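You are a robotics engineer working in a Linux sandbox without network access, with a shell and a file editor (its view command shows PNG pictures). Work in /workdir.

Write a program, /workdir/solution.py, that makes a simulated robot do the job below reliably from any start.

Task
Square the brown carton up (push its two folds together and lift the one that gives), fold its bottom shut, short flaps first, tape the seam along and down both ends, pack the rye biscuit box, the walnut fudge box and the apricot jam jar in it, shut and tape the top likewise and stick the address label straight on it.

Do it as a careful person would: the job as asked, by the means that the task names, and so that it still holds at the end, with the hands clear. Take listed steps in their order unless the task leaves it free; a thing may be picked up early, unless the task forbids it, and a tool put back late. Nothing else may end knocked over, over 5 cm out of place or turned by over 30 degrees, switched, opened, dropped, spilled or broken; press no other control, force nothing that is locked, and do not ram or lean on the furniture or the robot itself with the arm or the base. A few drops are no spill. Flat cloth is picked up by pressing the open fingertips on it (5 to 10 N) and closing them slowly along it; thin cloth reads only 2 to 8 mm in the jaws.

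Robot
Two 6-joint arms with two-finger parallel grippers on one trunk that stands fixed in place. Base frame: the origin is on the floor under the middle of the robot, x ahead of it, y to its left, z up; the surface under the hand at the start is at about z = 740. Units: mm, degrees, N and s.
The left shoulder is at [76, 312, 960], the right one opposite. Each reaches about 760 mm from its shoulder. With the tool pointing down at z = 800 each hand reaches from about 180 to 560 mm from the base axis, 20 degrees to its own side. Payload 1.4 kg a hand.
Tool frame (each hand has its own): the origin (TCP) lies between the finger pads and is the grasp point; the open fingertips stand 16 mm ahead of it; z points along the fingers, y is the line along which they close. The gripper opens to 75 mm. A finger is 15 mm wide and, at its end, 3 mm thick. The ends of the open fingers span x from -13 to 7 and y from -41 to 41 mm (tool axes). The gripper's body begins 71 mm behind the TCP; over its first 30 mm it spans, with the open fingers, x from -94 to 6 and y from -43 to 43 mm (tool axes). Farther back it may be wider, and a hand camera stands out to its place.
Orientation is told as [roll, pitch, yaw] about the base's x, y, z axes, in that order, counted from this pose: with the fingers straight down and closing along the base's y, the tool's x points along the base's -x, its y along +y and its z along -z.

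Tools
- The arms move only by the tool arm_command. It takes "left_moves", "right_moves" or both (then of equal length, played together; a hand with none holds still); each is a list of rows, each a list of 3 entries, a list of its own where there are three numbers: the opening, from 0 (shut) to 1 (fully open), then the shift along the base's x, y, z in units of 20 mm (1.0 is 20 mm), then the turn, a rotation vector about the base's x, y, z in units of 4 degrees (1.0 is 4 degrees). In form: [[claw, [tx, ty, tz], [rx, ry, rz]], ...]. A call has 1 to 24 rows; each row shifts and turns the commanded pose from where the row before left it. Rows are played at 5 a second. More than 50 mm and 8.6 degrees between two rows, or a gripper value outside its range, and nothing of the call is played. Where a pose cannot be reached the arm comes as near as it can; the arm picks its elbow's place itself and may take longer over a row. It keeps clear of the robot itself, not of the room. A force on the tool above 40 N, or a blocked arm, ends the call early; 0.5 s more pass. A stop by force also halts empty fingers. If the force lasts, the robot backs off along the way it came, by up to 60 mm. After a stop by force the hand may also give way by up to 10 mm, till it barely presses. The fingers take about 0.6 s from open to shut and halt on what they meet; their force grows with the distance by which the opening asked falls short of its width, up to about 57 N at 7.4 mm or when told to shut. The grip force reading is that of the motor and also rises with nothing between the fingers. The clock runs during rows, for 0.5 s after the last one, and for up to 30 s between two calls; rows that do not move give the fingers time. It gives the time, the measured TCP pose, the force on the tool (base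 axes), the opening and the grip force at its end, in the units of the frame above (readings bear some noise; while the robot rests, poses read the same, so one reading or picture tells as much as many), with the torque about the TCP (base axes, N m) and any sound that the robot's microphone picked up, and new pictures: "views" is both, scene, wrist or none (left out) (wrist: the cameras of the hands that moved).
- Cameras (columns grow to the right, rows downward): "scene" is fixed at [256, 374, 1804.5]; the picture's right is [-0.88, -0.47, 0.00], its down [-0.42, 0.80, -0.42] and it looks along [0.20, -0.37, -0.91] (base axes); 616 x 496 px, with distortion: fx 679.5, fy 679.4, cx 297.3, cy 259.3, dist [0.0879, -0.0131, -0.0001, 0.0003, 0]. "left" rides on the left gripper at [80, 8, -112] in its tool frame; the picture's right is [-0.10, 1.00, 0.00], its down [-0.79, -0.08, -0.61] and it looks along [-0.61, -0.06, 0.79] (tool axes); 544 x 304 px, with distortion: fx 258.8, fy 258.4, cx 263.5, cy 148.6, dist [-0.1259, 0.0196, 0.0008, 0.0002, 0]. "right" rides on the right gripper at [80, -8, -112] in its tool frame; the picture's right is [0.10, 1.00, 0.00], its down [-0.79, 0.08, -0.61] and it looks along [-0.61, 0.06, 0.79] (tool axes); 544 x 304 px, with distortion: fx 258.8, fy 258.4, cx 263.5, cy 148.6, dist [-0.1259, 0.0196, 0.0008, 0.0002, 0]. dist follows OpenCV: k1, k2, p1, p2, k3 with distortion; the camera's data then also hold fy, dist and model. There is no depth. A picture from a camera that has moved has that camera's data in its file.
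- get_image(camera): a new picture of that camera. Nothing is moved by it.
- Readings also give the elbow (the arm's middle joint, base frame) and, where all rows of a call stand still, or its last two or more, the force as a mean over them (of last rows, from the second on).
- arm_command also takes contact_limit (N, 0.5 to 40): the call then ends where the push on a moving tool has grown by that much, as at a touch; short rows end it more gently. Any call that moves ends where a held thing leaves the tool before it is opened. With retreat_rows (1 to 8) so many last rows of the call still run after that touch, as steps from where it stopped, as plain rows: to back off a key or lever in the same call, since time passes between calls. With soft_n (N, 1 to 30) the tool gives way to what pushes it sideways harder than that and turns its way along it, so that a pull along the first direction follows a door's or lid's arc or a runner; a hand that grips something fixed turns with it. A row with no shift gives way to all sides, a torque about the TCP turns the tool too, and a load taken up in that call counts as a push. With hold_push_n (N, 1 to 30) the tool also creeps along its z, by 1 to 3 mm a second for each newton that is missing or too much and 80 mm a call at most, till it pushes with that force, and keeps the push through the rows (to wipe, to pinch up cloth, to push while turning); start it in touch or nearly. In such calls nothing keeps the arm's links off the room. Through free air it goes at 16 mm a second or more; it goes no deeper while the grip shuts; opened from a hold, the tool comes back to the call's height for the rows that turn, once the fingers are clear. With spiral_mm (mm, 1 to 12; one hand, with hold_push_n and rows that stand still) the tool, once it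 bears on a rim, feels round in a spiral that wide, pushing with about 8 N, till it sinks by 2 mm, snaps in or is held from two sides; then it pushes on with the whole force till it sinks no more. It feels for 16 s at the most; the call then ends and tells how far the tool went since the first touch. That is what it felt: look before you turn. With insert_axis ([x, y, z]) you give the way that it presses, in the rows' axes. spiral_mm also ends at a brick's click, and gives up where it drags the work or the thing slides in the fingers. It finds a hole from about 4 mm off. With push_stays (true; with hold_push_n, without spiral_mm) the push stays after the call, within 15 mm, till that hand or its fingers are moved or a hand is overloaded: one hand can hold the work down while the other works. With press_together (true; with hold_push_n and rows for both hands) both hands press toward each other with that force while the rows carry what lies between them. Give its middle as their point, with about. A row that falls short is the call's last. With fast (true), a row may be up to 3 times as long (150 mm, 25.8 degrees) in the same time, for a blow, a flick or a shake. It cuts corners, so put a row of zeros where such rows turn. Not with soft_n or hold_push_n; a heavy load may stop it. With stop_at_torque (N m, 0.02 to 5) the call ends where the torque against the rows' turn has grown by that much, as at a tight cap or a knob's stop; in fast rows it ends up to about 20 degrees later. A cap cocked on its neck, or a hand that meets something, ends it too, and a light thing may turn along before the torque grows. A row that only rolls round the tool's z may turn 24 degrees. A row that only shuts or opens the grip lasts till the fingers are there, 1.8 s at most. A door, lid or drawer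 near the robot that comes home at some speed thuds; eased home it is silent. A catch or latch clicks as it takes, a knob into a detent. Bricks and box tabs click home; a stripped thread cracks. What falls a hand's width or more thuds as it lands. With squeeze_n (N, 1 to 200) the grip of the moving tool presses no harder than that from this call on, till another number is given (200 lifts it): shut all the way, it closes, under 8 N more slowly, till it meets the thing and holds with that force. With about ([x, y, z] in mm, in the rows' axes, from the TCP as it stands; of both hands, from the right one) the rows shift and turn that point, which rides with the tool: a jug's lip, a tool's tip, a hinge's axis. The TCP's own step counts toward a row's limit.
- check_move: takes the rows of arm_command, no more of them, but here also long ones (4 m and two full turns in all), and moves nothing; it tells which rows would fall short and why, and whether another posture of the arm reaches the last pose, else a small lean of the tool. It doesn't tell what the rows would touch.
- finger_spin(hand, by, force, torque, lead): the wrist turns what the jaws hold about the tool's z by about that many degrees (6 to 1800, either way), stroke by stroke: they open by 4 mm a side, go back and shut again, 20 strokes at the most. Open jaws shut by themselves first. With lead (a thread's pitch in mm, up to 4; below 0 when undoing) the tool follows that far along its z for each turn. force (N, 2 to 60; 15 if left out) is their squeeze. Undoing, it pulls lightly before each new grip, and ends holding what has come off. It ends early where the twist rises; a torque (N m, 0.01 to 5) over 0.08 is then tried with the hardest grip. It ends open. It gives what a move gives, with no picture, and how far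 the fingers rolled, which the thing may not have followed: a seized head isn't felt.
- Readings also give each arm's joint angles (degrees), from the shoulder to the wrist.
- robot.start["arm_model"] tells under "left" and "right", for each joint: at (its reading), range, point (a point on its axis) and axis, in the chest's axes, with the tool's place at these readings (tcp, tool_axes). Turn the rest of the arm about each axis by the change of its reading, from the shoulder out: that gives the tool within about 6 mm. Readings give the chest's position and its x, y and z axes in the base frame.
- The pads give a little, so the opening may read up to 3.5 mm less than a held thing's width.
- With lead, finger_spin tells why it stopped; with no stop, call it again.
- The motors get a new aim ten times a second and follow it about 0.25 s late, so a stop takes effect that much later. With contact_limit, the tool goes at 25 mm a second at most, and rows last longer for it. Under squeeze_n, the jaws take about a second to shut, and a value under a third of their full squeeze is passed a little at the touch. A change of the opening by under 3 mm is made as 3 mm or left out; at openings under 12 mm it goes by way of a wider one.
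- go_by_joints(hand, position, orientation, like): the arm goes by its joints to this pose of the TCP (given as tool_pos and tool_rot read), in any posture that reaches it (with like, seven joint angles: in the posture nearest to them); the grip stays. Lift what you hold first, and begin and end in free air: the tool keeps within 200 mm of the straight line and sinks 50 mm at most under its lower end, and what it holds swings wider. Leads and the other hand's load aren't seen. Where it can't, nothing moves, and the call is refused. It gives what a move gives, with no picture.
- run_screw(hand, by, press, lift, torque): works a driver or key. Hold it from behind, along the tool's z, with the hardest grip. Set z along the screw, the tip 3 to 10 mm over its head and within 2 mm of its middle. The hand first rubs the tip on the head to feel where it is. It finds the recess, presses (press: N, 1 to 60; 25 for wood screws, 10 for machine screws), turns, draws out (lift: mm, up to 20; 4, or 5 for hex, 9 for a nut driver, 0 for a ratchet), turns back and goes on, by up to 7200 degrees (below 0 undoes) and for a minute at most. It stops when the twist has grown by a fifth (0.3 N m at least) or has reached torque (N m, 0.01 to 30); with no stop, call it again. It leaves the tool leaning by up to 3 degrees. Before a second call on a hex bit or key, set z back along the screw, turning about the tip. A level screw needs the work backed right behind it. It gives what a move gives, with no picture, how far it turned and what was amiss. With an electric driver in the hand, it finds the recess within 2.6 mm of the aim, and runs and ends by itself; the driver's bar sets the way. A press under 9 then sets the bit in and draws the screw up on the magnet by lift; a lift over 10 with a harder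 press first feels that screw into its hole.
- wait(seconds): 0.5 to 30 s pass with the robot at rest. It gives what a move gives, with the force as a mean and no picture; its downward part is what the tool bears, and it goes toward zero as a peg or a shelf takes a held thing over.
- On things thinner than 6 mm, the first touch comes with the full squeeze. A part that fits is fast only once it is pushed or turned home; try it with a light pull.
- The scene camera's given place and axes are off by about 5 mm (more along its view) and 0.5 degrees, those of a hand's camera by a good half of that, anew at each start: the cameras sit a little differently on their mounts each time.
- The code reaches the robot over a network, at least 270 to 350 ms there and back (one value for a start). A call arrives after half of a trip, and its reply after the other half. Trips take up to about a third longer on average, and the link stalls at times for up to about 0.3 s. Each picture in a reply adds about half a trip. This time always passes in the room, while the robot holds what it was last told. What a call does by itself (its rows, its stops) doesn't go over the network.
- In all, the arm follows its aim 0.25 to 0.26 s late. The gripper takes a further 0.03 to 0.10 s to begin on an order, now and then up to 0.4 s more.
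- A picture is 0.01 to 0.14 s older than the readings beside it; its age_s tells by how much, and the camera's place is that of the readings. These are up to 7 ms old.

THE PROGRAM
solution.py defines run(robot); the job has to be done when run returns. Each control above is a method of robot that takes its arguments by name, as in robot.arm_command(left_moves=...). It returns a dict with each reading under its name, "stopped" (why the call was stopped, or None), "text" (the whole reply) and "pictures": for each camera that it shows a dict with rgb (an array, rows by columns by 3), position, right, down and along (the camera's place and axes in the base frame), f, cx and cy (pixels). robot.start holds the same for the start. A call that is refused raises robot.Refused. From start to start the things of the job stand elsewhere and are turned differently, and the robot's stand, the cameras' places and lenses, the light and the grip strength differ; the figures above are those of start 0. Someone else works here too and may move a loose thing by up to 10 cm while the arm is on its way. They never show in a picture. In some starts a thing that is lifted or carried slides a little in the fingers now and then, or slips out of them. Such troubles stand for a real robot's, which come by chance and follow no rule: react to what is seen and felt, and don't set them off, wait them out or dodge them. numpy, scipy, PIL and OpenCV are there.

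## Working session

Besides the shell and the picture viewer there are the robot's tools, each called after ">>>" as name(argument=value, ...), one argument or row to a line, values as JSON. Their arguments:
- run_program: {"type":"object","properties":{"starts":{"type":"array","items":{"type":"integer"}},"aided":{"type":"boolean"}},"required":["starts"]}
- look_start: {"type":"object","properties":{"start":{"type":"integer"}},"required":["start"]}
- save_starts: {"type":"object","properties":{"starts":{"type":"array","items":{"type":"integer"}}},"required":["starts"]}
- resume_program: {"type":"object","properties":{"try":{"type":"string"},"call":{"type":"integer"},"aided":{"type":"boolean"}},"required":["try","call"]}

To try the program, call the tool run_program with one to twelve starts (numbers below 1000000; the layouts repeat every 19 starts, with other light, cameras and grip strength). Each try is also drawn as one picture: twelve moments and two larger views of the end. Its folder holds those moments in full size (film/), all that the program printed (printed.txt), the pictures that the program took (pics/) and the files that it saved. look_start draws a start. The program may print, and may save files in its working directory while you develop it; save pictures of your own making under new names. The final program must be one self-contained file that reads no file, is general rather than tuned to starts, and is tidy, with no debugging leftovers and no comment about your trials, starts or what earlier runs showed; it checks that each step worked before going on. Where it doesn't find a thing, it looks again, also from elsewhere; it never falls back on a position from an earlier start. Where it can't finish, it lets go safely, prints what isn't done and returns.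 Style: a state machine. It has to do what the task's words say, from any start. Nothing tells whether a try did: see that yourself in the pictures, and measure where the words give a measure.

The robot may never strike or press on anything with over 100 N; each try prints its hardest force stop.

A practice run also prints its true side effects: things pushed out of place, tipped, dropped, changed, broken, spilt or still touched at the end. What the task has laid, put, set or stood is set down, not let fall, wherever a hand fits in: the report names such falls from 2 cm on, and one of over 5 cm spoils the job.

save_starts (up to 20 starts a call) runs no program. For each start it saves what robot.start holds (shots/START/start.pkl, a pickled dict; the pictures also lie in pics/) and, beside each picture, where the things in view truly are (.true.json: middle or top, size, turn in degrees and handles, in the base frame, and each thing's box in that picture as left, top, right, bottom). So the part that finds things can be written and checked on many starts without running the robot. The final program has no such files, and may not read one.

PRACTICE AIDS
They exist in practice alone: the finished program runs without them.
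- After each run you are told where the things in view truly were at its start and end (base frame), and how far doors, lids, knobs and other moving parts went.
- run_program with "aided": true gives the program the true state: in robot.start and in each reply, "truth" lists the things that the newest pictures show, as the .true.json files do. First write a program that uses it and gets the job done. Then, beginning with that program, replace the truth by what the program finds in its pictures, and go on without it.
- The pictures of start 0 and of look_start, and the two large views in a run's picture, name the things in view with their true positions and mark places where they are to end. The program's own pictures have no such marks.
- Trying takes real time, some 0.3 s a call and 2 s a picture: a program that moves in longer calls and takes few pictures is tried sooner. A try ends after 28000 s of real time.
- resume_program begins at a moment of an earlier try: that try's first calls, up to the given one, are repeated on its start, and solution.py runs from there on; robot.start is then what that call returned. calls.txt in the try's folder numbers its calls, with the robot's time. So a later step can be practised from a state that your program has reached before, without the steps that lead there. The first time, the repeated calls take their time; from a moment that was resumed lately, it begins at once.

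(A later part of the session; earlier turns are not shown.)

```bash
cd /workdir; cat src/b_eyes.py
```

```text
# ---------------------------------------------------------------- the cameras

# How much a pixel looks like each stuff, from its lightness, red over blue and purple over green,
# all as logarithms and counted from the table's.
STUFFS = {
    'card': lambda l, r, p: (ramp(r, .14, .28) * ramp(r, 1.25, 1) * ramp(p, -.42, -.26) * ramp(p, .45, .25)
                             * ramp(l, -2.4, -1.9)),
    'blue': lambda l, r, p: ramp(r, -.13, -.3) * ramp(l, -1.9, -1.5),
    'yellow': lambda l, r, p: ramp(r, .3, .55) * ramp(p, -.2, -.36),
    'gold': lambda l, r, p: ramp(r, .12, .3) * ramp(p, .1, -.05),
    'roll': lambda l, r, p: ramp(r, .45, .7) * ramp(p, .55, .3),
    'red': lambda l, r, p: ramp(r, .25, .45) * ramp(p, .25, .45),
    'dark': lambda l, r, p: ramp(l, -.35, -.6) * ramp(r, .12, 0),
    'white': lambda l, r, p: ramp(l, -.35, 0) * ramp(r, .22, .1),
}
EDGES = [(k, np.roll([0, i, j], k)) for k in range(3) for i in (1, -1) for j in (1, -1)]
FINGERTIPS = np.array([[7, 38.8, 16], [7, -38.8, 16]])
PLAN_STEP, PLAN_CORNER, PLAN_SHAPE = 4, vec(100, -760), (200, 380)


class View:
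    """A picture, its camera, and the arms' readings when it was taken."""

    def __init__(self, camera, picture, readings, white=None):
        self.camera, self.readings = camera, readings
        self.told = Pose(vec(*picture['position']), np.column_stack([picture[k] for k in ('right', 'down', 'along')]))
        self.eye, self.R = self.told[:2]
        self.K = np.array([[picture['f'], 0, picture['cx']],
                           [0, picture.get('fy', picture['f']), picture['cy']], [0, 0, 1.]])
        self.dist = vec(*picture.get('dist', [0] * 5))
        self.rgb = np.asarray(picture['rgb'])
        self.hands, self.hidden, self.maps = readings, [], {}
        self.smooth = cv2.GaussianBlur(self.rgb.astype(np.float32), (0, 0), .8) + 6
        red, green, blue = np.moveaxis(np.log(self.smooth), -1, 0)
        colour = np.stack([np.log(self.smooth.mean(2)), red - blue, red + blue - 2 * green], -1)
        self.white = self.table_colour(colour) if white is None else white
        self.colour = (colour - self.white).astype(np.float32)

    def table_colour(self, colour):
        grid = np.mgrid[200:700:8, -600:600:8].reshape(2, -1).T
        uv = self.project(np.column_stack([grid, np.full(len(grid), TABLE)]))
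        uv = uv[self.inside(uv)].astype(int)
        seen = colour[uv[:, 1], uv[:, 0]] if len(uv) > 300 else colour.reshape(-1, 3)
        light = seen[seen[:, 0] > np.percentile(seen[:, 0], 90) - .6]
        if (light[:, 0] < 5.52).mean() > .1:
            light = light[light[:, 0] < 5.52]
        return np.median(light[light[:, 1] < np.percentile(light[:, 1], 12) + .2], 0)

    def inside(self, uv, border=1):
        return ((uv > border) & (uv < vec(*self.rgb.shape[1::-1]) - 1 - border)).all(-1)

    def project(self, points):
        local = (points - self.eye) @ self.R
        x, y = np.moveaxis(local[..., :2] / np.maximum(local[..., 2:], 1e-3), -1, 0)
        k1, k2, p1, p2, k3 = self.dist
        r = np.minimum(x * x + y * y, 3)
        bent = np.stack([x * k + 2 * p1 * x * y + p2 * (r + 2 * x * x),
                         y * k + 2 * p2 * x * y + p1 * (r + 2 * y * y)], -1)
        return np.where((r < 3)[..., None], bent * np.diag(self.K)[:2] + self.K[:2, 2], -1e4)

    def rays(self, uv):
        flat = cv2.undistortPointsIter(uv.reshape(-1, 1, 2), self.K, self.dist, None, None, (3, 20, 1e-7))
        rays = np.column_stack([flat.reshape(-1, 2), np.ones(len(flat))]) @ self.R.T
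        return rays / norm(rays)[:, None]

    def like(self, stuff):
        if stuff not in self.maps:
            self.maps[stuff] = STUFFS[stuff](*np.moveaxis(self.colour, -1, 0)).astype(np.float32)
        return self.maps[stuff]

    @staticmethod
    def sample(image, uv):
        uv = uv.astype(np.float32)
        return cv2.remap(image, uv[..., 0], uv[..., 1], cv2.INTER_LINEAR, borderMode=cv2.BORDER_REPLICATE)

    def uncovered(self, blocks):
        """1 where the picture shows none of the blocks."""
        mask = np.ones(self.rgb.shape[:2], np.uint8)
        signs = np.array([(i, j, k) for i in (1, -1) for j in (1, -1) for k in (1, -1)])
        for b in blocks:
            local = (b.mid + (signs * b.half) @ b.axes.T - self.eye) @ self.R
            if local[:, 2].max() > 15:
                uv = local[:, :2] / np.maximum(local[:, 2:], 15) * np.diag(self.K)[:2] + self.K[:2, 2]
                cv2.fillConvexPoly(mask, cv2.convexHull(uv.astype(np.int32)), 0)
        return mask.astype(np.float32)

    def plan(self, image, height, covers=()):
        """The image as seen from straight above at that height, and where it is valid."""
        grid = np.moveaxis(np.indices(PLAN_SHAPE), 0, -1) * PLAN_STEP + PLAN_CORNER
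        uv = self.project(np.dstack([grid, np.full(PLAN_SHAPE, height)]))
        valid = self.inside(uv) * self.sample(self.uncovered(self.hidden + list(covers)), uv)
        return self.sample(image, uv), valid.astype(np.float32)

    def cast(self, rays, blocks):
        """The first block that each ray meets (-1 for none), how far off it is and its normal there."""
        mid, axes, half = stacked(blocks)
        origin = np.einsum('bi,bij->bj', self.eye - mid, axes)
        way = (rays @ axes.transpose(1, 0, 2).reshape(3, -1)).reshape(len(rays), -1, 3)
        way = np.where(np.abs(way) < 1e-9, 1e-9, way)
        near, far = -origin / way - half / np.abs(way), -origin / way + half / np.abs(way)
        depth = near.max(2)
        depth = np.where((depth < far.min(2)) & (depth > 0), depth, 1e9)
        first, each = depth.argmin(1), np.arange(len(rays))
        normal = axes[first, :, near[each, first].argmax(1)]
        return np.where(depth[each, first] < 1e9, first, -1), depth[each, first], normal

    def outline(self, blocks):
        """Samples on the edges that show: their block, place on it, outward normal and the stuff behind."""
        samples = []
        for i, b in enumerate(blocks):
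            scale = self.K[0, 0] / max(norm(b.mid - self.eye), 60)
            for k, middle in EDGES if b.stuff in STUFFS else ():
                count = min(int(2 * b.half[k] * scale / 7 + .5), 24)
                samples += [(i, k, *(middle + np.eye(3)[k] * ((2 * j + 1) / count - 1))) for j in range(count)]
        samples = np.array(samples).reshape(-1, 5)
        owner, along, place = samples[:, 0].astype(int), samples[:, 1].astype(int), samples[:, 2:]
        points = points_on(blocks, owner, place)
        uv, depth = self.project(points), norm(points - self.eye)
        tangent = self.project(points + stacked(blocks)[1][owner, :, along]) - uv
        keep = self.inside(uv, 3) & (norm(tangent) * depth / self.K[0, 0] > .3)
        owner, place, uv, depth, tangent = (a[keep] for a in (owner, place, uv, depth, tangent))
        if not len(owner):
            return owner, place, uv, owner
        normal = tangent[:, ::-1] * (1, -1) / norm(tangent)[:, None]
        everything = blocks + self.hidden
        (a, depth_a, face_a), (b, depth_b, face_b) = (
            self.cast(self.rays(uv + s * .25 * normal), everything) for s in (-1, 1))
        flip = depth_b < depth_a
        normal[flip] *= -1
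        a, b = np.where(flip, b, a), np.where(flip, a, b)
        stuffs = np.array([each.stuff for each in everything] + [''])
        mine = ((a == owner) | (b == owner)) & (np.abs(np.minimum(depth_a, depth_b) - depth) < 4)
        shows = (np.abs(depth_a - depth_b) > 3) | (np.abs((face_a * face_b).sum(1)) < .8) | (stuffs[a] != stuffs[b])
        keep = mine & shows & (stuffs[a] == stuffs[owner])
        return owner[keep], place[keep], normal[keep], stuffs[b][keep]

    def evidence(self, uv, normal, inner, outer, reach):
        """For each sample and half pixel along its normal: how much an edge of its kind shows there."""
        steps = np.arange(-reach - 3, reach + 3.1, .5)[None, :, None]
        tangent = normal[:, ::-1] * (1, -1)
        lines = [uv[:, None] + steps * normal[:, None] + k * tangent[:, None] for k in (-2, 0, 2)]

        def read(image):
            return sum(self.sample(image, line) for line in lines) / 3

        rgb = read(self.smooth)
        change = rgb[:, 8:-4] - rgb[:, 4:-8]
        red, green, blue = np.moveaxis(2 * change / (rgb[:, 8:-4] + rgb[:, 4:-8]), -1, 0)
        slope = np.sqrt((red + green + blue) ** 2 / 9 + 1.5 * (red - blue) ** 2 + .7 * (red + blue - 2 * green) ** 2)
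        steep = norm(change)
        peak = ramp(steep / (cv2.dilate(steep, np.ones((1, 7), np.uint8)) + 1e-6), .75, 1)
        edge = peak * slope ** 2 / (slope ** 2 + .11 ** 2)
        for stuff in set(inner):
            like = read(self.like(stuff))
            within, beyond = np.maximum(like[:, 1:-11], like[:, 3:-9]), like[:, 12:]
            fits = np.where((outer == stuff)[:, None], .6 * np.maximum(beyond, .4), 1 - .8 * beyond)
            edge = np.where((inner == stuff)[:, None], edge * within * fits, edge)
        return edge * self.inside(lines[1][:, 6:-6], 2)


def points_on(blocks, owner, place):
    mid, axes, half = stacked(blocks)
    return mid[owner] + np.einsum('nij,nj->ni', axes[owner], place * half[owner])


def fit_edges(view, model, mean, cov, random):
    """Fits the edges of model(x) to the picture, from many starts and from coarse to fine.

    Gives x, its covariance, and for each edge sample its block and whether it was found.
    """
    root, size = np.linalg.cholesky(cov), len(mean)
    best = np.zeros(size)
    for stage in range(3):
        x = mean + root @ best
        blocks = model(x)
        owner, place, normal, outer = view.outline(blocks)
        if not len(owner):
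            return mean, cov, owner, owner > 0
        uv = view.project(points_on(blocks, owner, place))
        nudged = [view.project(points_on(model(x + .01 * column), owner, place)) for column in root.T]
        slopes = np.clip(np.column_stack([((near - uv) * normal).sum(1) * 100 for near in nudged]), -99, 99)
        spread = np.percentile(norm(slopes), 80)
        reach = int(np.clip(spread * .6 / stage, 5, 14) if stage else np.clip(2.5 * spread, 6, 60))
        edge = view.evidence(uv, normal, np.array([b.stuff for b in blocks])[owner], outer, reach)
        steps, each = np.arange(-reach, reach + .1, .5), np.arange(len(owner))
        tries = best + np.vstack([np.zeros(size), random.normal(size=(40, size)) * (.2 / stage if stage else 1)])

        def under(table, shifts):
            column = np.clip(np.rint((shifts + reach) * 2).astype(int), 0, len(steps) - 1)
            return table[each, column] * (np.abs(shifts) <= reach)

        for blur in [s for s in (9, 6, 4, 4, 2.5, 2.5, 1.6, 1.6, 1, 1, 1) if s <= reach / 2.5]:
            mass, moment = (gaussian_filter1d(e, 2 * blur, mode='constant') * blur * 2.1 for e in (edge, edge * steps))
            shifts = (tries - best) @ slopes.T
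            near = under(mass, shifts)
            weight = near / (near + .3) / (2.5 * max(blur / 2, 1)) ** 2
            information = (slopes.T * weight[:, None]) @ slopes + np.eye(size)
            pull = (weight * (under(moment / (mass + 1e-6), shifts) - shifts)) @ slopes - tries
            tries = tries + np.linalg.solve(information, pull[..., None])[..., 0]
        near = under(mass, (tries - best) @ slopes.T)
        winner = np.argmax(np.log(np.minimum(near, 1) + .3).sum(1) / 3 - (tries ** 2).sum(1) / 2)
        best = tries[winner]
    return mean + root @ best, root @ np.linalg.inv(information[winner]) @ root.T, owner, near[winner] > .3


def looking(hand, eye, target, roll):
    """The tool pose that puts the hand's camera at eye and shows the target just past the fingertips."""
    side = SIDE[hand]
    camera = frame(vec(-.43, -.04 * side, .93), x=vec(-.1 * side, 1, 0))
    along = unit(target - eye)
    R = rot(along, roll) @ frame(along, x=np.cross(along, Z + .01 * X)) @ camera.T
    return Pose(eye - R @ vec(80, 8 * side, -112), R)


# ---------------------------------------------------------------- what is in the room

LONG, WIDE, FLAP = 101., 77., 75.  # from the carton's middle to its hinges; the flaps' length
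RIM = {'bottom': 922., 'top': 848.}  # height of the long hinges with that end up
GOODS = {'rye biscuit box': (115, 55, 40), 'walnut fudge box': (105, 52, 36), 'apricot jam jar': (54, 54, 50)}
RYE, FUDGE, JAR = GOODS
ROLLER = vec(141.5, -50.5, 0)  # from the middle of the gun
GUN = drum((38, 8, 2), 54, 49, 'roll') + [block((-83, -17, 0), (138, 21, 28), 'red')]
LABEL = vec(0, -30, 75)  # from the foot of the feeder
LEAFLET = [block((0, 76, 128), (450, 40, 305), 'white', rot(X, -27)), block((0, 115, 30), (430, 160, 60), 'white')]


def standing(blocks):
    return lambda x, y, yaw: moved(blocks, vec(x, y, TABLE), rot(Z, yaw))


def carton(skew, upper, lower):
    """Walls and flaps about the carton's middle, in the axes: near end, left side, up.

    The flaps come in the order near, far, left, right; None leaves them out.
    """
    across = vec(sin(skew), cos(skew), 0)
    blocks = []
    walls = ((X * LONG, across * WIDE, 4), (-X * LONG, across * WIDE, 4),
             (across * WIDE, X * LONG, 0), (-across * WIDE, X * LONG, 0))
    for i, (mid, half, lower_by) in enumerate(walls):
        out = np.cross(unit(half), Z)
        out *= np.sign(out @ mid)
        height = 53 - lower_by
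        blocks.append(sheet(mid - half - Z * height, 2 * half, Z * 2 * height))
        for up, angles in ((Z, upper), (-Z, lower)):
            if angles is not None:
                along = half - unit(half) * 2
                blocks.append(sheet(mid - along + up * height, 2 * along,
                                    FLAP * (up * cos(angles[i]) - out * sin(angles[i]))))
    return blocks


def flat_carton():
    blocks = []
    for mid, height, tilt, length, width in ((0, 1.8, 0, 202, 106), (175, 4.3, 2, 152, 98),
                                             (-24.5, 8, 2, 152, 98), (149, 10.8, 0, 202, 106)):
        for size in ((length, width, 3.5), (length - 6, width + 2 * FLAP + 1.5, 3.5)):
            blocks.append(block((mid, 0, height), size, 'card', rot(Y, -tilt)))
    return blocks


def seam_axes(seam):
    return np.column_stack([heading(seam), heading(seam - 90), Z])


def lying_carton(x, y, yaw, angle, flap):
    axes = np.column_stack([heading(yaw + 180), Z, heading(yaw - 90)])
    middle = vec(x, y, TABLE + 1) + axes @ vec(-cos(angle), sin(angle), 0) * WIDE
    return moved(carton(angle - 90, (0, 0, flap, 0), (0, 0, 0, 0)), middle, axes)


def upright_carton(end):
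    legs = (0, 0, 0, 0) if end == 'bottom' else None
    return lambda x, y, seam, skew, *flaps: moved(
        carton(skew, flaps, legs), vec(x, y, RIM[end] - 53), seam_axes(seam))


MODELS = {
    'flat carton': standing(flat_carton()),
    'lying carton': lying_carton,
    'bottom': upright_carton('bottom'),
    'top': upright_carton('top'),
    RYE: standing([block((0, 0, 19.7), (113.5, 53.5, 39.4), 'blue')]),
    FUDGE: standing([block((0, 0, 17.7), (103.5, 50.5, 35.4), 'yellow')]),
    JAR: standing(drum((0, 0, 44.5), 25.5, 10, 'gold') + drum((0, 0, 19), 24.5, 38, 'other')),
    'feeder': standing([block((0, 4, 37), (119, 109, 74), 'dark'), block(LABEL, (70, 105, .4), 'white')]),
    'gun': standing(moved(GUN, Z * 29, np.eye(3))),
}
# For the search from above: the least score, the turns to try, and patches
# (stuff, height, middle, size, weight of the rim round it).
PATTERNS = {
    'flat carton': (.5, range(-140, -39, 5), [('card', 10, (75, 0), (350, 256), 1)]),
    'leaflet': (.52, range(-126, -53, 3), [('card', 42, (102, 21), (88, 58), 1), ('card', 46, (-98, 24), (84, 58), 1),
                                           ('card', 130, (-45, 66), (80, 56), .5)]),
    'feeder': (.38, range(-140, -39, 10), [('dark', 65, (0, 4), (120, 110), .5), ('white', 75, (0, -20), (64, 80), 1)]),
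    'gun': (.38, range(-60, 91, 6), [('roll', 45, (38, 8), (96, 96), .5), ('red', 56, (38, 8), (52, 52), .5),
                                     ('red', 35, (-83, -17), (139, 24), .5)]),
    RYE: (.36, range(-180, 0, 10), [('blue', 30, (30, 0), (58, 60), .3), ('blue', 30, (-30, 0), (58, 60), .3),
                                    ('white', 40, (0, 0), (90, 36), .3)]),
    FUDGE: (.3, range(-180, 0, 10), [('yellow', 28, (27, 0), (54, 57), .3), ('yellow', 28, (-27, 0), (54, 57), .3),
                                     ('white', 36, (0, 0), (82, 34), .3)]),
    JAR: (.45, [0], [('gold', 48, (0, 0), (46, 46), 1.5), ('yellow', 48, (0, 0), (42, 42), 1.5)]),
}



def search(view, name, covers=()):
    """The places at which the picture looks most like that thing, best first."""
    least, yaws, patches = PATTERNS[name]
    plans = [view.plan(view.like(stuff), TABLE + height, covers) for stuff, height, *_ in patches]
    half = int(max(norm(np.abs(mid) + vec(*size) / 2) for *_, mid, size, _ in patches) / PLAN_STEP) + 8
    grid = np.moveaxis(np.mgrid[-half:half + 1, -half:half + 1], 0, -1) * PLAN_STEP
    scores = []
    for yaw in yaws:
        score = 1
        for (like, valid), (*_, mid, size, rim_weight) in zip(plans, patches):
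            out = (np.abs(grid @ rot(Z, yaw)[:2, :2] - mid) - vec(*size) / 2).max(-1)
            within, rim = out < 0, (out > 5) & (out < 20)
            kernel = within / within.sum() - rim_weight * rim / rim.sum()
            match = cv2.filter2D(like * valid, -1, kernel.astype(np.float32), borderType=cv2.BORDER_CONSTANT)
            score = score * np.maximum(match, 0) ** (1 / len(patches))
        scores.append(score)
    best, which = np.max(scores, 0), np.argmax(scores, 0)
    places = []
    for _ in range(3):
        i, j = np.unravel_index(best.argmax(), best.shape)
        if best[i, j] > least:
            places.append(vec(*(PLAN_CORNER + vec(i, j) * PLAN_STEP), yaws[which[i, j]]))
        cv2.circle(best, (int(j), int(i)), 14, 0, -1)
    return places


def search_outline(view, model, state, covers):
    """The state, shifted and turned to where the model's outline covers the most card."""
    height = np.mean([b.mid[2] for b in model(*state)])
    like, valid = view.plan(view.like('card'), height, covers)
    here = np.rint((state[:2] - PLAN_CORNER) / PLAN_STEP).astype(int)
    best = (0, state)
    for by in range(-32, 33, 8):
        turned = state + by * np.eye(len(state))[2]
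        within = 1 - view.plan(view.uncovered(model(*turned)), height)[0]
        within = cv2.getRectSubPix(within, (161, 161), (float(here[1]), float(here[0])))
        kernel = within - .5 * cv2.dilate(within, np.ones((11, 11)))
        match = cv2.filter2D((2 * like - 1) * valid, -1, kernel, borderType=cv2.BORDER_CONSTANT)
        match = cv2.getRectSubPix(match, (65, 65), (float(here[1]), float(here[0]))) * (1 - abs(by) / 800)
        if match.max() > best[0]:
            turned[:2] += (vec(*np.unravel_index(match.argmax(), match.shape)) - 32) * PLAN_STEP
            best = (match.max(), turned)
    return best[1]


class World:
    """One Gaussian belief about the errors of the cameras and joints and about where the things are."""

    def __init__(self, arms):
        self.arms = arms
        self.random = np.random.default_rng(0)
        self.mean, self.cov, self.slots = np.zeros(0), np.zeros((0, 0)), {}
        self.things, self.fixed, self.whites = [], [], {}
        self.put('scene', np.zeros(6), (5, 5, 8, .5, .5, .5))
        for hand in HANDS:
            self.put(hand, (0, .6, -.7, 1.2, 0, 0), (1, .35, .5, 1, 1.6, 3.5))
            self.put(hand + ' camera', np.zeros(6), (2.5, 2.5, 4, .3, .3, .3))

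    def __getitem__(self, name):
        return self.mean[self.slots[name]]

    def spread(self, name):
        return np.sqrt(np.diag(self.cov)[self.slots[name]])

    def put(self, name, value, spread):
        if name not in self.slots:
            self.slots[name] = np.arange(len(value)) + len(self.mean)
            self.mean, self.cov = np.pad(self.mean, (0, len(value))), np.pad(self.cov, (0, len(value)))
        slot = self.slots[name]
        self.mean[slot] = value
        self.cov[slot, :] = self.cov[:, slot] = 0
        self.cov[slot, slot] = np.square(spread)
        if name in MODELS and name not in self.things:
            self.things.append(name)

    def loosen(self, name, spread):
        slot = self.slots[name]
        self.cov[slot, slot] += np.square(spread)

    def forget(self, *names):
        self.things = [name for name in self.things if name not in names]

    def blocks(self, *but):
        return self.fixed + [b for name in self.things if name not in but for b in MODELS[name](*self[name])]

    def shoot(self, camera):
        picture = self.arms.robot.get_image(camera=camera)['pictures'][camera]
        return View(camera, picture, {hand: self.arms.reading(hand) for hand in HANDS})

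    def aim(self, view):
        """Sets the view's camera right; gives how its shift and turn depend on the belief."""
        camera, slopes = view.camera, np.zeros((6, len(self.mean)))
        view.hands = {hand: offset_pose(hand, reading, self[hand])._replace(grip=reading.grip)
                      for hand, reading in view.readings.items()}
        view.hidden = [b for hand in HANDS if hand != camera for b in arm_blocks(hand, view.hands[hand], 14)]
        view.eye, view.R = view.told[:2]
        mount = camera
        if camera in HANDS:
            mount, read, true = camera + ' camera', view.readings[camera], view.hands[camera]
            change = true.R @ read.R.T
            view.eye, view.R = true.p + change @ (view.eye - read.p), change @ view.R
            view.hidden += arm_blocks(camera, true, 6)[:11]
            points, axes = (part[0] for part in chain(camera, solve(camera, true.p, true.R)[0])[2:])
            slopes[:, self.slots[camera]] = np.vstack([np.radians(np.cross(axes, view.eye - points)).T, axes.T])
        slopes[:, self.slots[mount]] = np.kron(np.eye(2), view.R)
        view.eye, view.R = view.eye + view.R @ self[mount][:3], view.R @ turn(self[mount][3:])
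        return slopes

    def update(self, slopes, cov, change, cov_after):
        gain = self.cov @ slopes.T @ np.linalg.inv(cov)
        self.mean = self.mean + gain @ change
        self.cov = self.cov - gain @ (cov - cov_after) @ gain.T

    def observe(self, view, names, trial=False, model=None):
        """Refines the belief by the things' edges; gives for each how many were found, and of how many."""
        slopes = np.vstack([self.aim(view)] + [np.eye(len(self.mean))[self.slots[name]] for name in names])
        view.hidden += self.blocks(*names)
        mean = np.concatenate([np.zeros(6)] + [self[name] for name in names])
        play = (.5, .02) if view.camera == 'scene' else (.8, .25)
        cov = slopes @ self.cov @ slopes.T + np.diag(np.r_[np.repeat(play, 3) ** 2, np.full(len(mean) - 6, 1e-6)])
        cuts = np.cumsum([6] + [len(self.slots[name]) for name in names])

        def parts(x):
            return [(model or MODELS[name])(*x[a:b]) for name, a, b in zip(names, cuts, cuts[1:])]

        def seen(x):
            back = turn(-x[3:6])
            return moved(sum(parts(x), []), view.eye - back @ (view.eye + x[:3]), back)

        x, cov_after, owner, found = fit_edges(view, seen, mean, cov, self.random)
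        if not trial:
            self.update(slopes, cov, x - mean, cov_after)
        whose = np.repeat(np.arange(len(names)), [len(part) for part in parts(x)])[owner]
        return {name: (int(found[whose == i].sum()), int((whose == i).sum())) for i, name in enumerate(names)}

    def locate(self, view, name, spread=(10, 10, 6)):
        """Looks for a thing where it was and wherever it seems to be; tells whether it was found."""
        self.aim(view)
        known = name in self.things
        before = (self.mean.copy(), self.cov.copy())
        places = [self[name]] if known else []
        if name in PATTERNS:
            places += search(view, name, self.blocks(name))
        else:
            places.append(search_outline(view, MODELS[name], self[name], self.blocks(name)))
        best = (4, None)
        for place in places:
            self.put(name, place, spread)
            found, count = self.observe(view, [name], trial=True)[name]
            if found > .3 * count and found > best[0] * 1.1:
                best = (found, place)
        if best[1] is not None:
            self.put(name, best[1], spread)
            self.observe(view, [name])
        elif known:
            self.mean, self.cov = before
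        else:
            self.forget(name)
        return best[1] is not None

    def touch_table(self, hand):
        """Refines the belief by the fact that the hand's lowest fingertip is on the table."""
        reading = self.arms.reading(hand)
        q = solve(hand, reading.p, reading.R)[0] + self[hand]
        p, R, points, axes = (part[0] for part in chain(hand, q))
        tip = p + R @ tip_corner(R, -Z, reading.grip)
        slopes = np.zeros((1, len(self.mean)))
        slopes[0, self.slots[hand]] = np.radians(np.cross(axes, tip - points)[:, 2])
        flex = .07 * self.arms.force(hand)[2]
        self.update(slopes, slopes @ self.cov @ slopes.T + .2, vec(TABLE - tip[2] - flex), np.zeros((1, 1)))

    def measure_fingertips(self, hand, views):
        """Finds how the camera sits on the hand from where the open fingertips show."""
        view, slot = views[0], self.slots[hand + ' camera']
        lightest = np.max([v.colour[..., 0] for v in views], 0)
        for tip in FINGERTIPS:
            slopes = self.aim(view)
            slopes[:, self.slots[hand]] = 0
            point = view.hands[hand].p + view.hands[hand].R @ tip
            uv = view.project(point)
            u, v = np.rint(uv).astype(int) - 16
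            window = np.exp(lightest[v:v + 32, u:u + 32])
            low, high = np.percentile(window, (3, 70))
            dark = window < (low + high) / 2
            rows = np.nonzero(dark.sum(1) >= 2)[0]
            if high < 1.6 * low or not 0 < rows[0] < 28:
                continue
            shown = vec(u + np.nonzero(dark[rows[0] + 1])[0].mean(), v + rows[0])
            motions = np.vstack([-np.eye(3), -np.radians(np.cross(np.eye(3), point - view.eye))])
            slopes = (view.project(point + motions) - uv).T @ slopes
            cov = slopes @ self.cov @ slopes.T + .7 * np.eye(2)
            self.update(slopes, cov, shown - uv, np.zeros((2, 2)))

    def settle(self):
        """Hands the joints' offsets to the arms, and takes the cameras as known from now on."""
        for name in ['scene', *HANDS, *(hand + ' camera' for hand in HANDS)]:
            self.put(name, self[name], 1e-3)
        self.arms.offsets = {hand: self[hand] for hand in HANDS}
```

```bash
cd /workdir; cat src/c_poses.py; cat dev/harness.py
```

```text
# ---------------------------------------------------------------- how the hands meet the carton

def touching(hand, point, R, force, grip=0, tip=None):
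    """The pose that puts a point of the fingertips on that point and pushes there."""
    pose = Pose(point - R @ (tip_corner(R, force, grip) if tip is None else tip), R, grip)
    return pushing(hand, pose, (force, point))


def gun_grip(roller, axes, grip=0):
    """The right hand on the handle of the gun, with the hand's camera over the roll."""
    return Pose(roller + axes @ vec(-175, 33.5, -5), axes @ np.diag([1., -1, -1]) @ rot(Y, 8), grip)


GUN_BALLS = np.array([(x, 33.5, 0, 17) for x in range(-283, -155, 20)] + [(0, 0, z, 14) for z in (-16, 0, 16)]
                     + [(-103.5 + 36 * cos(t), 58.5 + 36 * sin(t), z, 21) for t in range(0, 360, 45) for z in (-10, 10)]
                     + [(-30, 21, z, 16) for z in (-14, 14)])


def gun_balls():
    """Balls that cover the gun, in the axes of the hand that holds it."""
    grip = gun_grip(np.zeros(3), np.eye(3))
    return [(*((part[:3] - grip.p) @ grip.R), part[3]) for part in GUN_BALLS]


def lying_gun(place, lift=0):
    """The roller and the axes of the gun while it lies at that place."""
    axes = rot(Z, place[2])
    return vec(*place[:2], TABLE + 29 + lift) + axes @ ROLLER, axes


def gun_pinch(place, pitch, lift=0, grip=0):
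    """The right hand on the handle the other way round, as it can reach it where the gun first lies."""
    roller, axes = lying_gun(place, lift)
    return Pose(roller + axes @ vec(-225, 33.5, -1), axes @ rot(Y, -pitch) @ DOWN, grip)


def gun_turning(start, end):
    """The places through which the gun goes as it turns about its roll."""
    def roll(yaw):
        return rot(Z, yaw) @ vec(38, 8, 0)

    return [place - roll(place[2]) for place in np.linspace(start + roll(start[2]), end + roll(end[2]), 7)]


def goods_grip(name, place, azimuth, lift=0, grip=1):
    """The left hand on one of the goods, pointing along that azimuth."""
    past, height, dip = (-5, 32, 54) if name == JAR else (GOODS[name][0] / 2 - 15, 28, 80)
    return Pose(vec(*place[:2], TABLE + height + lift) + heading(azimuth) * past,
                frame(heading(azimuth, dip), y=heading(azimuth + 90)), grip)


class Sleeve:
    """The carton while it lies: u runs from its left fold to the right one, v away from the robot."""

    def __init__(self, x, y, yaw, along=0, tilts=((0, 30), (0, 30))):
        self.u, self.v = heading(yaw), heading(yaw + 90)
        self.origin = vec(x, y, TABLE) + self.v * along
        self.upright = rot(Z, yaw + 90) @ DOWN
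        self.pitch = {hand: rot(self.u, pitch) for hand, (pitch, _) in zip(HANDS, tilts)}
        self.lean = {hand: lean for hand, (_, lean) in zip(HANDS, tilts)}
        self.felt, self.floor = {hand: 0 for hand in HANDS}, 0

    def edge(self, hand, R):
        return vec(np.interp(R[2, 0], (-.1, .1), (7, -13)), -3 * SIDE[hand], 16)

    def finger(self, hand, u, z, force=0):
        """The leading edge of a shut hand's fingertips at that place, pushing toward the other hand."""
        side = SIDE[hand]
        R = self.pitch[hand] @ rot(self.v, -side * self.lean[hand]) @ self.upright
        point = self.origin + self.u * (u + self.felt[hand]) + Z * (z + self.floor * (hand == 'left'))
        return touching(hand, point, R, side * force * self.u, 0, self.edge(hand, R))

    def beside(self, out, heights):
        return {hand: self.finger(hand, u - SIDE[hand] * out, z) for hand, u, z in zip(HANDS, (-101, 251), heights)}

    def squeezed(self, angle, force, heights):
        """Both folds pushed together, where their layers meet, while the right one rises."""
        return {'left': self.finger('left', -101 + .3 * force, heights[0], force),
                'right': self.finger('right', 101 + 150 * cos(angle) - .3 * force,
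                                     heights[1] + 150 * sin(angle) - 5 - angle / 12, force)}

    def on_top(self, hand):
        u = -20 if hand == 'left' else 150
        return self.origin + self.u * u + Z * (10 + u / 100)

    def pressing(self, z, forces=None):
        """Both hands on top of the flat carton."""
        return {hand: touching(hand, self.on_top(hand) + Z * z,
                               self.pitch[hand] @ rot(self.v, -SIDE[hand] * 12) @ self.upright,
                               forces[hand] if forces else -.01 * Z) for hand in HANDS}

    def astride(self, angle, shift, press=0, out=0):
        """The right hand's fingers on both sides of the raised fold."""
        R = rot(self.v, 24) @ self.pitch['right'] @ self.upright
        u = shift + out + 103 + 150 * cos(angle) - min(12 * cos(angle) / sin(angle), 5)
        tip = vec(np.interp(R[2, 0], (-.1, .1), (7, -13)), -22, 16)
        return Pose(self.origin + self.u * u + Z * (150 * sin(angle) - 11 - press) - R @ tip, R, 44 / OPENING)

    def opened(self, angle, shift):
        return {'left': self.finger('left', shift - 102, np.interp(angle, (40, 90), (7, 18)), 2),
                'right': self.astride(angle, shift, np.interp(angle, (40, 80), (8, 0)))}


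def upper_hinge(x, y, yaw, angle):
    """The hinge of the lying carton's upper flap on the robot's side."""
    return vec(x, y, TABLE + 1 + 2 * WIDE * sin(angle)) + heading(yaw) * WIDE * cos(angle) - heading(yaw + 90) * 53


def flap_pinch(hinge, azimuth, angle, grip=0, reach=52):
    """The right hand on a flap that leans toward it, at that angle over the level."""
    along = heading(azimuth, angle)
    return Pose(hinge - along * reach, frame(along, x=heading(azimuth - 90)), grip)


def scooping(hinge, azimuth, angle):
    """The way on which the right hand's lower finger gets under a level flap."""
    pinch = flap_pinch(hinge, azimuth, angle, .85)
    lower = pinch.R[:, 2] * 16 - heading(azimuth, angle - 90) * pinch.grip * OPENING / 2
    return [pinch._replace(p=hinge - heading(azimuth) * out + Z * z - lower)
            for out, z in ((92, 35), (92, -14), (66, -24))] + [pinch]


def crease(angle, reach):
    """The force that holds a flap at that angle."""
    return np.interp(angle, (0, 12, 100), (0, 340, 420)) / reach


class Rim:
    """The upright carton's upper end: s runs along the seam to the near end, o to the left, z up from the hinges."""

    def __init__(self, end, x, y, seam, skew=0):
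        self.end, self.seam, self.skew = end, seam, skew
        self.middle, self.axes = vec(x, y, RIM[end]), seam_axes(seam)
        self.a, self.d = self.axes[:, 0], self.axes[:, 1]

    def at(self, s, o, z):
        return self.middle + self.axes @ vec(s, o, z)

    def way(self, s, o, z):
        return self.axes @ vec(s, o, z)

    def flap(self, name, angle, reach, along, gap):
        """A point on the outer face of a flap, and the direction that folds it."""
        across = self.way(sin(self.skew), cos(self.skew), 0)
        sign = 1 if name in ('near', 'left') else -1
        if name in ('near', 'far'):
            hinge, out = self.at(sign * LONG, 0, -4) + across * along, sign * np.cross(Z, across)
        else:
            hinge, out = self.at(along, 0, 0) + sign * WIDE * across, sign * self.d
        normal = out * cos(angle) + Z * sin(angle)
        return hinge + (Z * cos(angle) - out * sin(angle)) * reach + normal * gap, -normal

    def from_near(self, dip, roll=0):
        return rot(self.a, roll) @ frame(heading(self.seam + 180, dip), y=self.d)

    def from_right(self, dip, roll=0):
        return rot(self.d, roll) @ frame(heading(self.seam - 90, dip), y=self.a)

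    def tipped(self, tilt, last_angle, lift=0):
        """The right hand on the left flap while the carton is tilted on the lower edge of its right side."""
        hinge = self.at(0, 154 * sin(tilt) - 181 * cos(tilt) - WIDE, 181 * sin(tilt) + 154 * cos(tilt) - 182 + lift)
        return flap_pinch(hinge, self.seam - 90, np.interp(tilt, (55, 90), (70, last_angle)))

    def spreading(self, out, z, force=0):
        """Both hands inside, bearing outward on the long flaps."""
        left, right, half = self.from_near(58, 18), self.from_right(52), WIDE * cos(self.skew) + out
        along = WIDE * sin(self.skew)
        return {'left': touching('left', self.at(15 + along, half, z), left, self.d * force, 0, vec(-3, 11, -12)),
                'right': touching('right', self.at(15 - along, -half, z), right, -self.d * force, 0, vec(7, 0, -12))}

    def on_near(self, angle, reach, along, gap=0, effort=1, brace=0):
        """The left hand's fingertips on the near flap; brace is what they push toward the far end besides."""
        point, way = self.flap('near', angle, reach, along, gap)
        dip = np.interp(angle, (15, 45, 85), (40, 42, 46) if self.end == 'top' else (22, 32, 44))
        force = way * (crease(angle, reach) * effort + .01) - self.a * brace
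        return touching('left', point, self.from_near(dip), force)

    def on_far(self, angle, reach, along, gap=0):
        point, way = self.flap('far', angle, reach, along, gap)
        R = self.from_right(np.interp(angle, (0, 40, 90), (42, 50, 67)), np.interp(angle, (0, 60), (12, 20)))
        return touching('right', point, R, way * crease(angle, reach), 1, vec(7, -37.5, 16))

    def folding_near(self, angle, gap=0):
        """The left hand folds the near flap; the right one backs the carton up, lower down on the far flap."""
        return {'left': self.on_near(angle, 63, 0, gap), 'right': self.on_far(9 * min(angle / 12, cos(angle)), 50, 0, gap)}

    def folding_far(self, angle, gap=0):
        """The right hand folds the far flap; the left one holds the carton by the folded near flap."""
        return {'left': self.on_near(94, 32, 4, brace=crease(angle, 60) * cos(angle) * .85), 'right': self.on_far(angle, 60, -26, gap)}

    def fork(self, z, roll=0, force=(0, 0, 0)):
        """The right hand's open fingers, one on each short flap."""
        R = self.from_right(70, roll)
        return pushing('right', Pose(self.at(-38.5, -36, z) - R @ vec(7, -38.5, 16), R, 1),
                       (self.way(*force), self.at(0, -36, z)))

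    def pinch_top(self, angle, grip=0, back=0):
        """The left hand's fingers round the upper edge of the left flap."""
        R = rot(self.a, -angle) @ self.from_near(58)
        return Pose(self.flap('left', angle, 64, 10, 0)[0] - R[:, 2] * back, R, grip)

    def pinch_left(self, angle, grip=0, back=0, lower=3):
        """The left hand's fingers round the near edge of the left flap."""
        bend = rot(self.a, -angle)
        R = bend @ self.from_near(42 if self.end == 'top' else 22)
        hinge = self.at(88 + WIDE * sin(self.skew), WIDE * cos(self.skew), -lower)
        return Pose(hinge + bend @ Z * 54 - R[:, 2] * back, R, grip)

    def on_left(self, angle, gap=0, effort=0, force=(0, 0, 0)):
        point, way = self.flap('left', angle, 60, 66, gap)
        push = way * crease(angle, 60) * effort + self.way(*force)
        return touching('left', point, self.from_near(45, 14), push, 0, vec(7, 0, 16))

    def on_right(self, angle, gap=0, effort=0, force=(0, 0, 0)):
        point, way = self.flap('right', angle, 60, np.interp(angle, (20, 45, 70, 90), (48, 35, 12, 0)), gap)
        R = self.from_right(np.interp(angle, (15, 45, 90), (18, 32, 52)), 15)
        push = way * crease(angle, 60) * effort + self.way(*force)
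        return touching('right', point, R, push, 0, tip_corner(R, way))

    def holding(self, z, force=0, o=0, grip=.8):
        """The left hand's open fingers, one on each long flap."""
        return touching('left', self.at(80, o, z), self.from_near(52), -Z * force, grip, vec(7, 0, 16))

    def holding_aside(self, z, force=0):
        """The left hand on the taped part of the left flap, leaning out of the gun's way."""
        R = frame(self.way(-.7, -.8, -1), x=self.a)
        return touching('left', self.at(20, 55, z), R, -Z * (force + .01))

    def taping(self, s, z, lean, along=0, up=0, o=0):
        """The gun's roller at that place, its handle leaning toward the near end."""
        roller, x = self.at(s, o, z), -self.a * sin(lean) - Z * cos(lean)
        axes = np.column_stack([x, np.cross(x, self.d), -self.d])
        return pushing('right', gun_grip(roller, axes),
                       (self.way(along, 0, up), roller), (Z * 4.5, roller + axes @ vec(-120, 45, 0)))

    def between(self, s, z, gap=0, force=0, weight=0):
        """A fingertip of each hand on the long walls, so that the carton can swing between them."""
        axes = {'left': frame(self.way(-.58, -.66, -.48), y=self.way(0, 1, -.6)),
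                'right': frame(self.way(.3, .8, -.5), y=self.a)}
        return {hand: touching(hand, self.at(s, SIDE[hand] * (WIDE + 2 + gap), z - self.middle[2]), R,
                               -SIDE[hand] * self.d * force + Z * weight, 0, tip_corner(R, -SIDE[hand] * self.d))
                for hand, R in axes.items()}

    def inside(self, s, o, z, dip, tilt=0):
        """The left hand over or in the carton, leaning so that its fingers point to the left."""
        return Pose(self.at(s, o, z - self.middle[2]), self.from_near(dip, -tilt))
"""development only: runs src/* with truth logging, a watchdog and saved states"""
import sys,os,signal,pickle,time,types,json,traceback,glob,numpy as np
np.set_printoptions(precision=1,suppress=True,linewidth=220)
FILES=('a_arms.py','b_eyes.py','c_poses.py','d_job.py')
def load(folder=None):
    m=types.ModuleType('prog'); sys.modules['prog']=m
    src=''.join(open('/workdir/src/'+f).read() for f in FILES); f=os.path.abspath('prog.py') if folder else '/workdir/v/prog.py'; open(f,'w').write(src)
    exec(compile(src,f,'exec'),m.__dict__); return m
def I(v): return '('+','.join('-' if np.isnan(x) else str(int(round(x))) for x in v)+')'
class Spy:
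    def __init__(s,r): s.r=r; s.start=r.start; s.Refused=r.Refused; s.n=0; s.T={}; s.fresh=set(); s.last=r.start; s.log=[]; s.take(r.start)
    def take(s,x):
        if 'left_tool_pos' in x: s.last=x
        if x.get('truth'):
            for t in x['truth']: s.T[t['name'].replace('brown carton ','')]=t
            s.fresh={t['name'].replace('brown carton ','') for t in x['truth']}
        return x
    def __getattr__(s,k):
        f=getattr(s.r,k)
        def g(**kw):
            if s.n>3000: raise SystemExit
            x=f(**kw); s.n+=1
            odd=[l for l in x['text'].split('\n') if l and not l.startswith(('time_s','left_','right_','chest','stops so far')) and 'joints allow' not in l and not l.startswith('heard: rip') and 'as much as was asked' not in l]
            if k!='get_image' and odd: print(f'   [{s.n}]',[l[:110] for l in odd])
            return s.take(x)
        return g
def watchdog(t):
    def boom(*a): traceback.print_stack(a[1]); print('WATCHDOG'); sys.stdout.flush(); os._exit(1)
    try: signal.signal(signal.SIGVTALRM,boom); signal.setitimer(signal.ITIMER_VIRTUAL,t)
    except Exception as e: print('no watchdog',e)
NAMES={'flat carton':'brown carton','gun':'red tape gun','feeder':'label feeder'}
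def true_state(P,T,fresh,name):
    """what the world's state of that name should be"""
    nan=np.nan; now=lambda k:T[k]['now'] if k in fresh else nan
    if name in P.RIM:
        F=[f'{x} {name} flap' for x in (('left','right','back','front') if name=='bottom' else ('right','left','back','front'))]
        ang=[T[k]['now'] for k in ('left wall','right wall') if k in fresh]+[180-T[k]['now'] for k in ('back wall',) if k in fresh]
        if 'brown carton' not in fresh: return np.full(8,nan)
        c=T['brown carton']; sk=(ang[0]-90 if ang else 0)*(1 if name=='bottom' else -1); seam=(c['yaw']+180)%360 if name=='bottom' else c['yaw']%360
        m=np.array(c['centre'])+P.seam_axes(seam)@[P.sin(sk),P.cos(sk),0]*76
        return np.array([*m[:2],seam,sk if ang else nan,*map(now,F)])
    k='brown carton' if 'carton' in name else NAMES.get(name,name)
    if k not in T: return np.full(5 if name=='lying carton' else 3,nan)
    o=[*T[k]['centre'][:2],T[k]['yaw']]
    return np.array(o+[now('right wall'),now('back bottom flap')] if name=='lying carton' else o)
class Dev:
    """a job with the truth printed beside what it believes"""
    def __init__(s,robot,resume=None,cpu=900,spy=()):
        watchdog(cpu); s.P=P=load('.'); s.r=r=Spy(robot); s.t0=time.time(); s.views=[]
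        if resume:
            d=pickle.load(open(glob.glob(f'/workdir/runs/{resume[0]}*/state_{resume[1]}.pkl')[0],'rb')); s.j=j=d['job']; r.n=d['n']; r.T=d['T']; j.arms.robot=r
        else: s.j=j=P.Job(r)
        look,shoot,observe=P.Job.look,P.World.shoot,P.World.observe; s.seen=[]
        def looked(j,name,spread,views,*a,**k):
            s.seen=[]; before=j.world[name]; ok=look(j,name,spread,views,*a,**k); t=true_state(P,r.T,s.fresh,name); e=j.world[name]-t
            if len(t)==3: e[2]=P.wrap(e[2],180)*(name!=P.JAR)
            print(f' [{r.n}] look {name[:7]} {"ok" if ok else "NO"} true{I(t)} err{I(e)}',*s.seen[:6]); s.fresh=set(); s.views.append((r.n,name,spread,before,j.world[name],t,[s.pack(v) for v in views])); return ok
        def shot(w,c): v=shoot(w,c); s.fresh|=r.fresh; return v
        def observed(w,v,names,trial=False,**k):
            o=observe(w,v,names,trial,**k)
            if not trial: s.seen.append(v.camera[0]+'%d/%d'%o[names[0]])
            return o
        play=P.Arms.play; log=open('log.txt','w')
        def played(a,tracks,**k):
            try: return play(a,tracks,**k)
            finally:
                M,o=(j.rim().axes,j.rim().middle) if j.end in j.world.things else (np.eye(3),0)
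                log.write(f'{r.n} {j.state[:9]} t{a.reply["time_s"]:.0f}'+''.join(f' |{h[0]} {I((a.pose(h).p-o)@M)} e{I((a.pose(h).p-a.goal(h).p)@M)} F{I(a.force(h)@M)} g{a.gap(h):.0f}' for h in tracks)+' '+' '.join(l[7:] for l in a.reply['text'].split('\n') if l.startswith('heard')).replace('rip, ','')+(s.peek() if j.state in spy else '')+'\n'); log.flush()
        P.Arms.play=played
        shows=P.Job.shows
        def showed(j,name,*a): o=shows(j,name,*a); print('  shows',name,round(o,2)); return o
        P.Job.shows=showed
        s.fresh=set(); P.Job.look,P.World.shoot,P.World.observe=looked,shot,observed
    @staticmethod
    def pack(v): return (v.camera,dict(position=v.told.p,right=v.told.R[:,0],down=v.told.R[:,1],along=v.told.R[:,2],f=v.K[0,0],fy=v.K[1,1],cx=v.K[0,2],cy=v.K[1,2],dist=v.dist,rgb=v.rgb),{h:tuple(x) for h,x in v.readings.items()})
    def peek(s):
        j,P,r=s.j,s.P,s.r; r.get_image(camera='scene'); o=' ##'; T=r.T; A=j.arms
        if j.end not in j.world.things: return ''
        t=true_state(P,T,r.fresh,j.end); k=j.rim()
        if not np.isnan(t[0]): s.rim=P.Rim(j.end,*t[:3]); o+=' box'+I(np.r_[(s.rim.middle-k.middle)@k.axes[:,:2],t[2]-k.seam,t[3:]])
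        k=getattr(s,'rim',k)
        if j.state=='turn_over' and 'inside' in r.fresh: c=np.array(T['brown carton']['centre']); u=(T['inside']['top']-c)@k.axes; o=f' ## swing {P.atan2(u[0],-u[2]):.0f} side {u[1]:.0f} at{I((c-k.middle*(1,1,0))@k.axes)}'
        if A.load['right'] and 'red tape gun' in r.fresh:
            g=T['red tape gun']; h=A.pose('right'); g0=P.gun_grip(np.zeros(3),np.eye(3)); Rg=h.R@g0.R.T; mine=h.p-Rg@g0.p; c=np.array(g['centre'])
            Rg=P.turn(np.degrees(np.cross(P.unit(Rg@[-94,-17,0]),P.unit(g['handles'][0]-c))))@Rg; ro=c+Rg@P.ROLLER
            o+=' roller'+I((ro-k.middle)@k.axes)+' off'+I((ro-mine)@Rg)
        return o
    def keep(s):
        a=s.j.arms; reply=a.reply; a.robot=None; a.reply={k:v for k,v in reply.items() if k not in('pictures','truth')}
        try: pickle.dump(dict(job=s.j,n=s.r.n,T=s.r.T),open(f'state_{s.r.n}.pkl','wb'))
        finally: a.robot=s.r; a.reply=reply
    def tell(s,tag='',name=None):
        """the true state from a new scene picture"""
        j=s.j; P=s.P; r=s.r; r.get_image(camera='scene'); name=name or [k for k in j.world.things if k in P.RIM or 'carton' in k][0]
        o=f' [{r.n}] {tag} true{I(true_state(P,r.T,r.fresh,name))}'
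        if name in P.RIM:
            k=j.rim(); o+=''.join(f' {h[0]}{I((j.arms.pose(h).p-k.middle)@k.axes)}F{I(j.arms.force(h)@k.axes)}' for h in P.HANDS)
        print(o)
    def run(s,until=(),most=60):
        j=s.j; P=s.P
        try:
            for _ in range(most):
                if j.state=='done' or j.state in until or (j.state,j.end) in until: break
                st=j.state; j.step(); s.keep()
                if st=='survey': print(' survey',*[k[:2]+I(j.world[k]-true_state(P,s.r.T,(),k))[:-1].rsplit(',',1)[0]+')' for k in j.world.things])
                print(f'== {s.r.n} {j.state} {j.end[:3]} ({time.time()-s.t0:.0f}s)')
        except P.Trouble as e: print('TROUBLE',j.state,repr(e)[:200],traceback.extract_tb(e.__traceback__)[-3:][0].line[:70]); s.tell()
        finally: pickle.dump(s.views,open('views.pkl','wb'))
```

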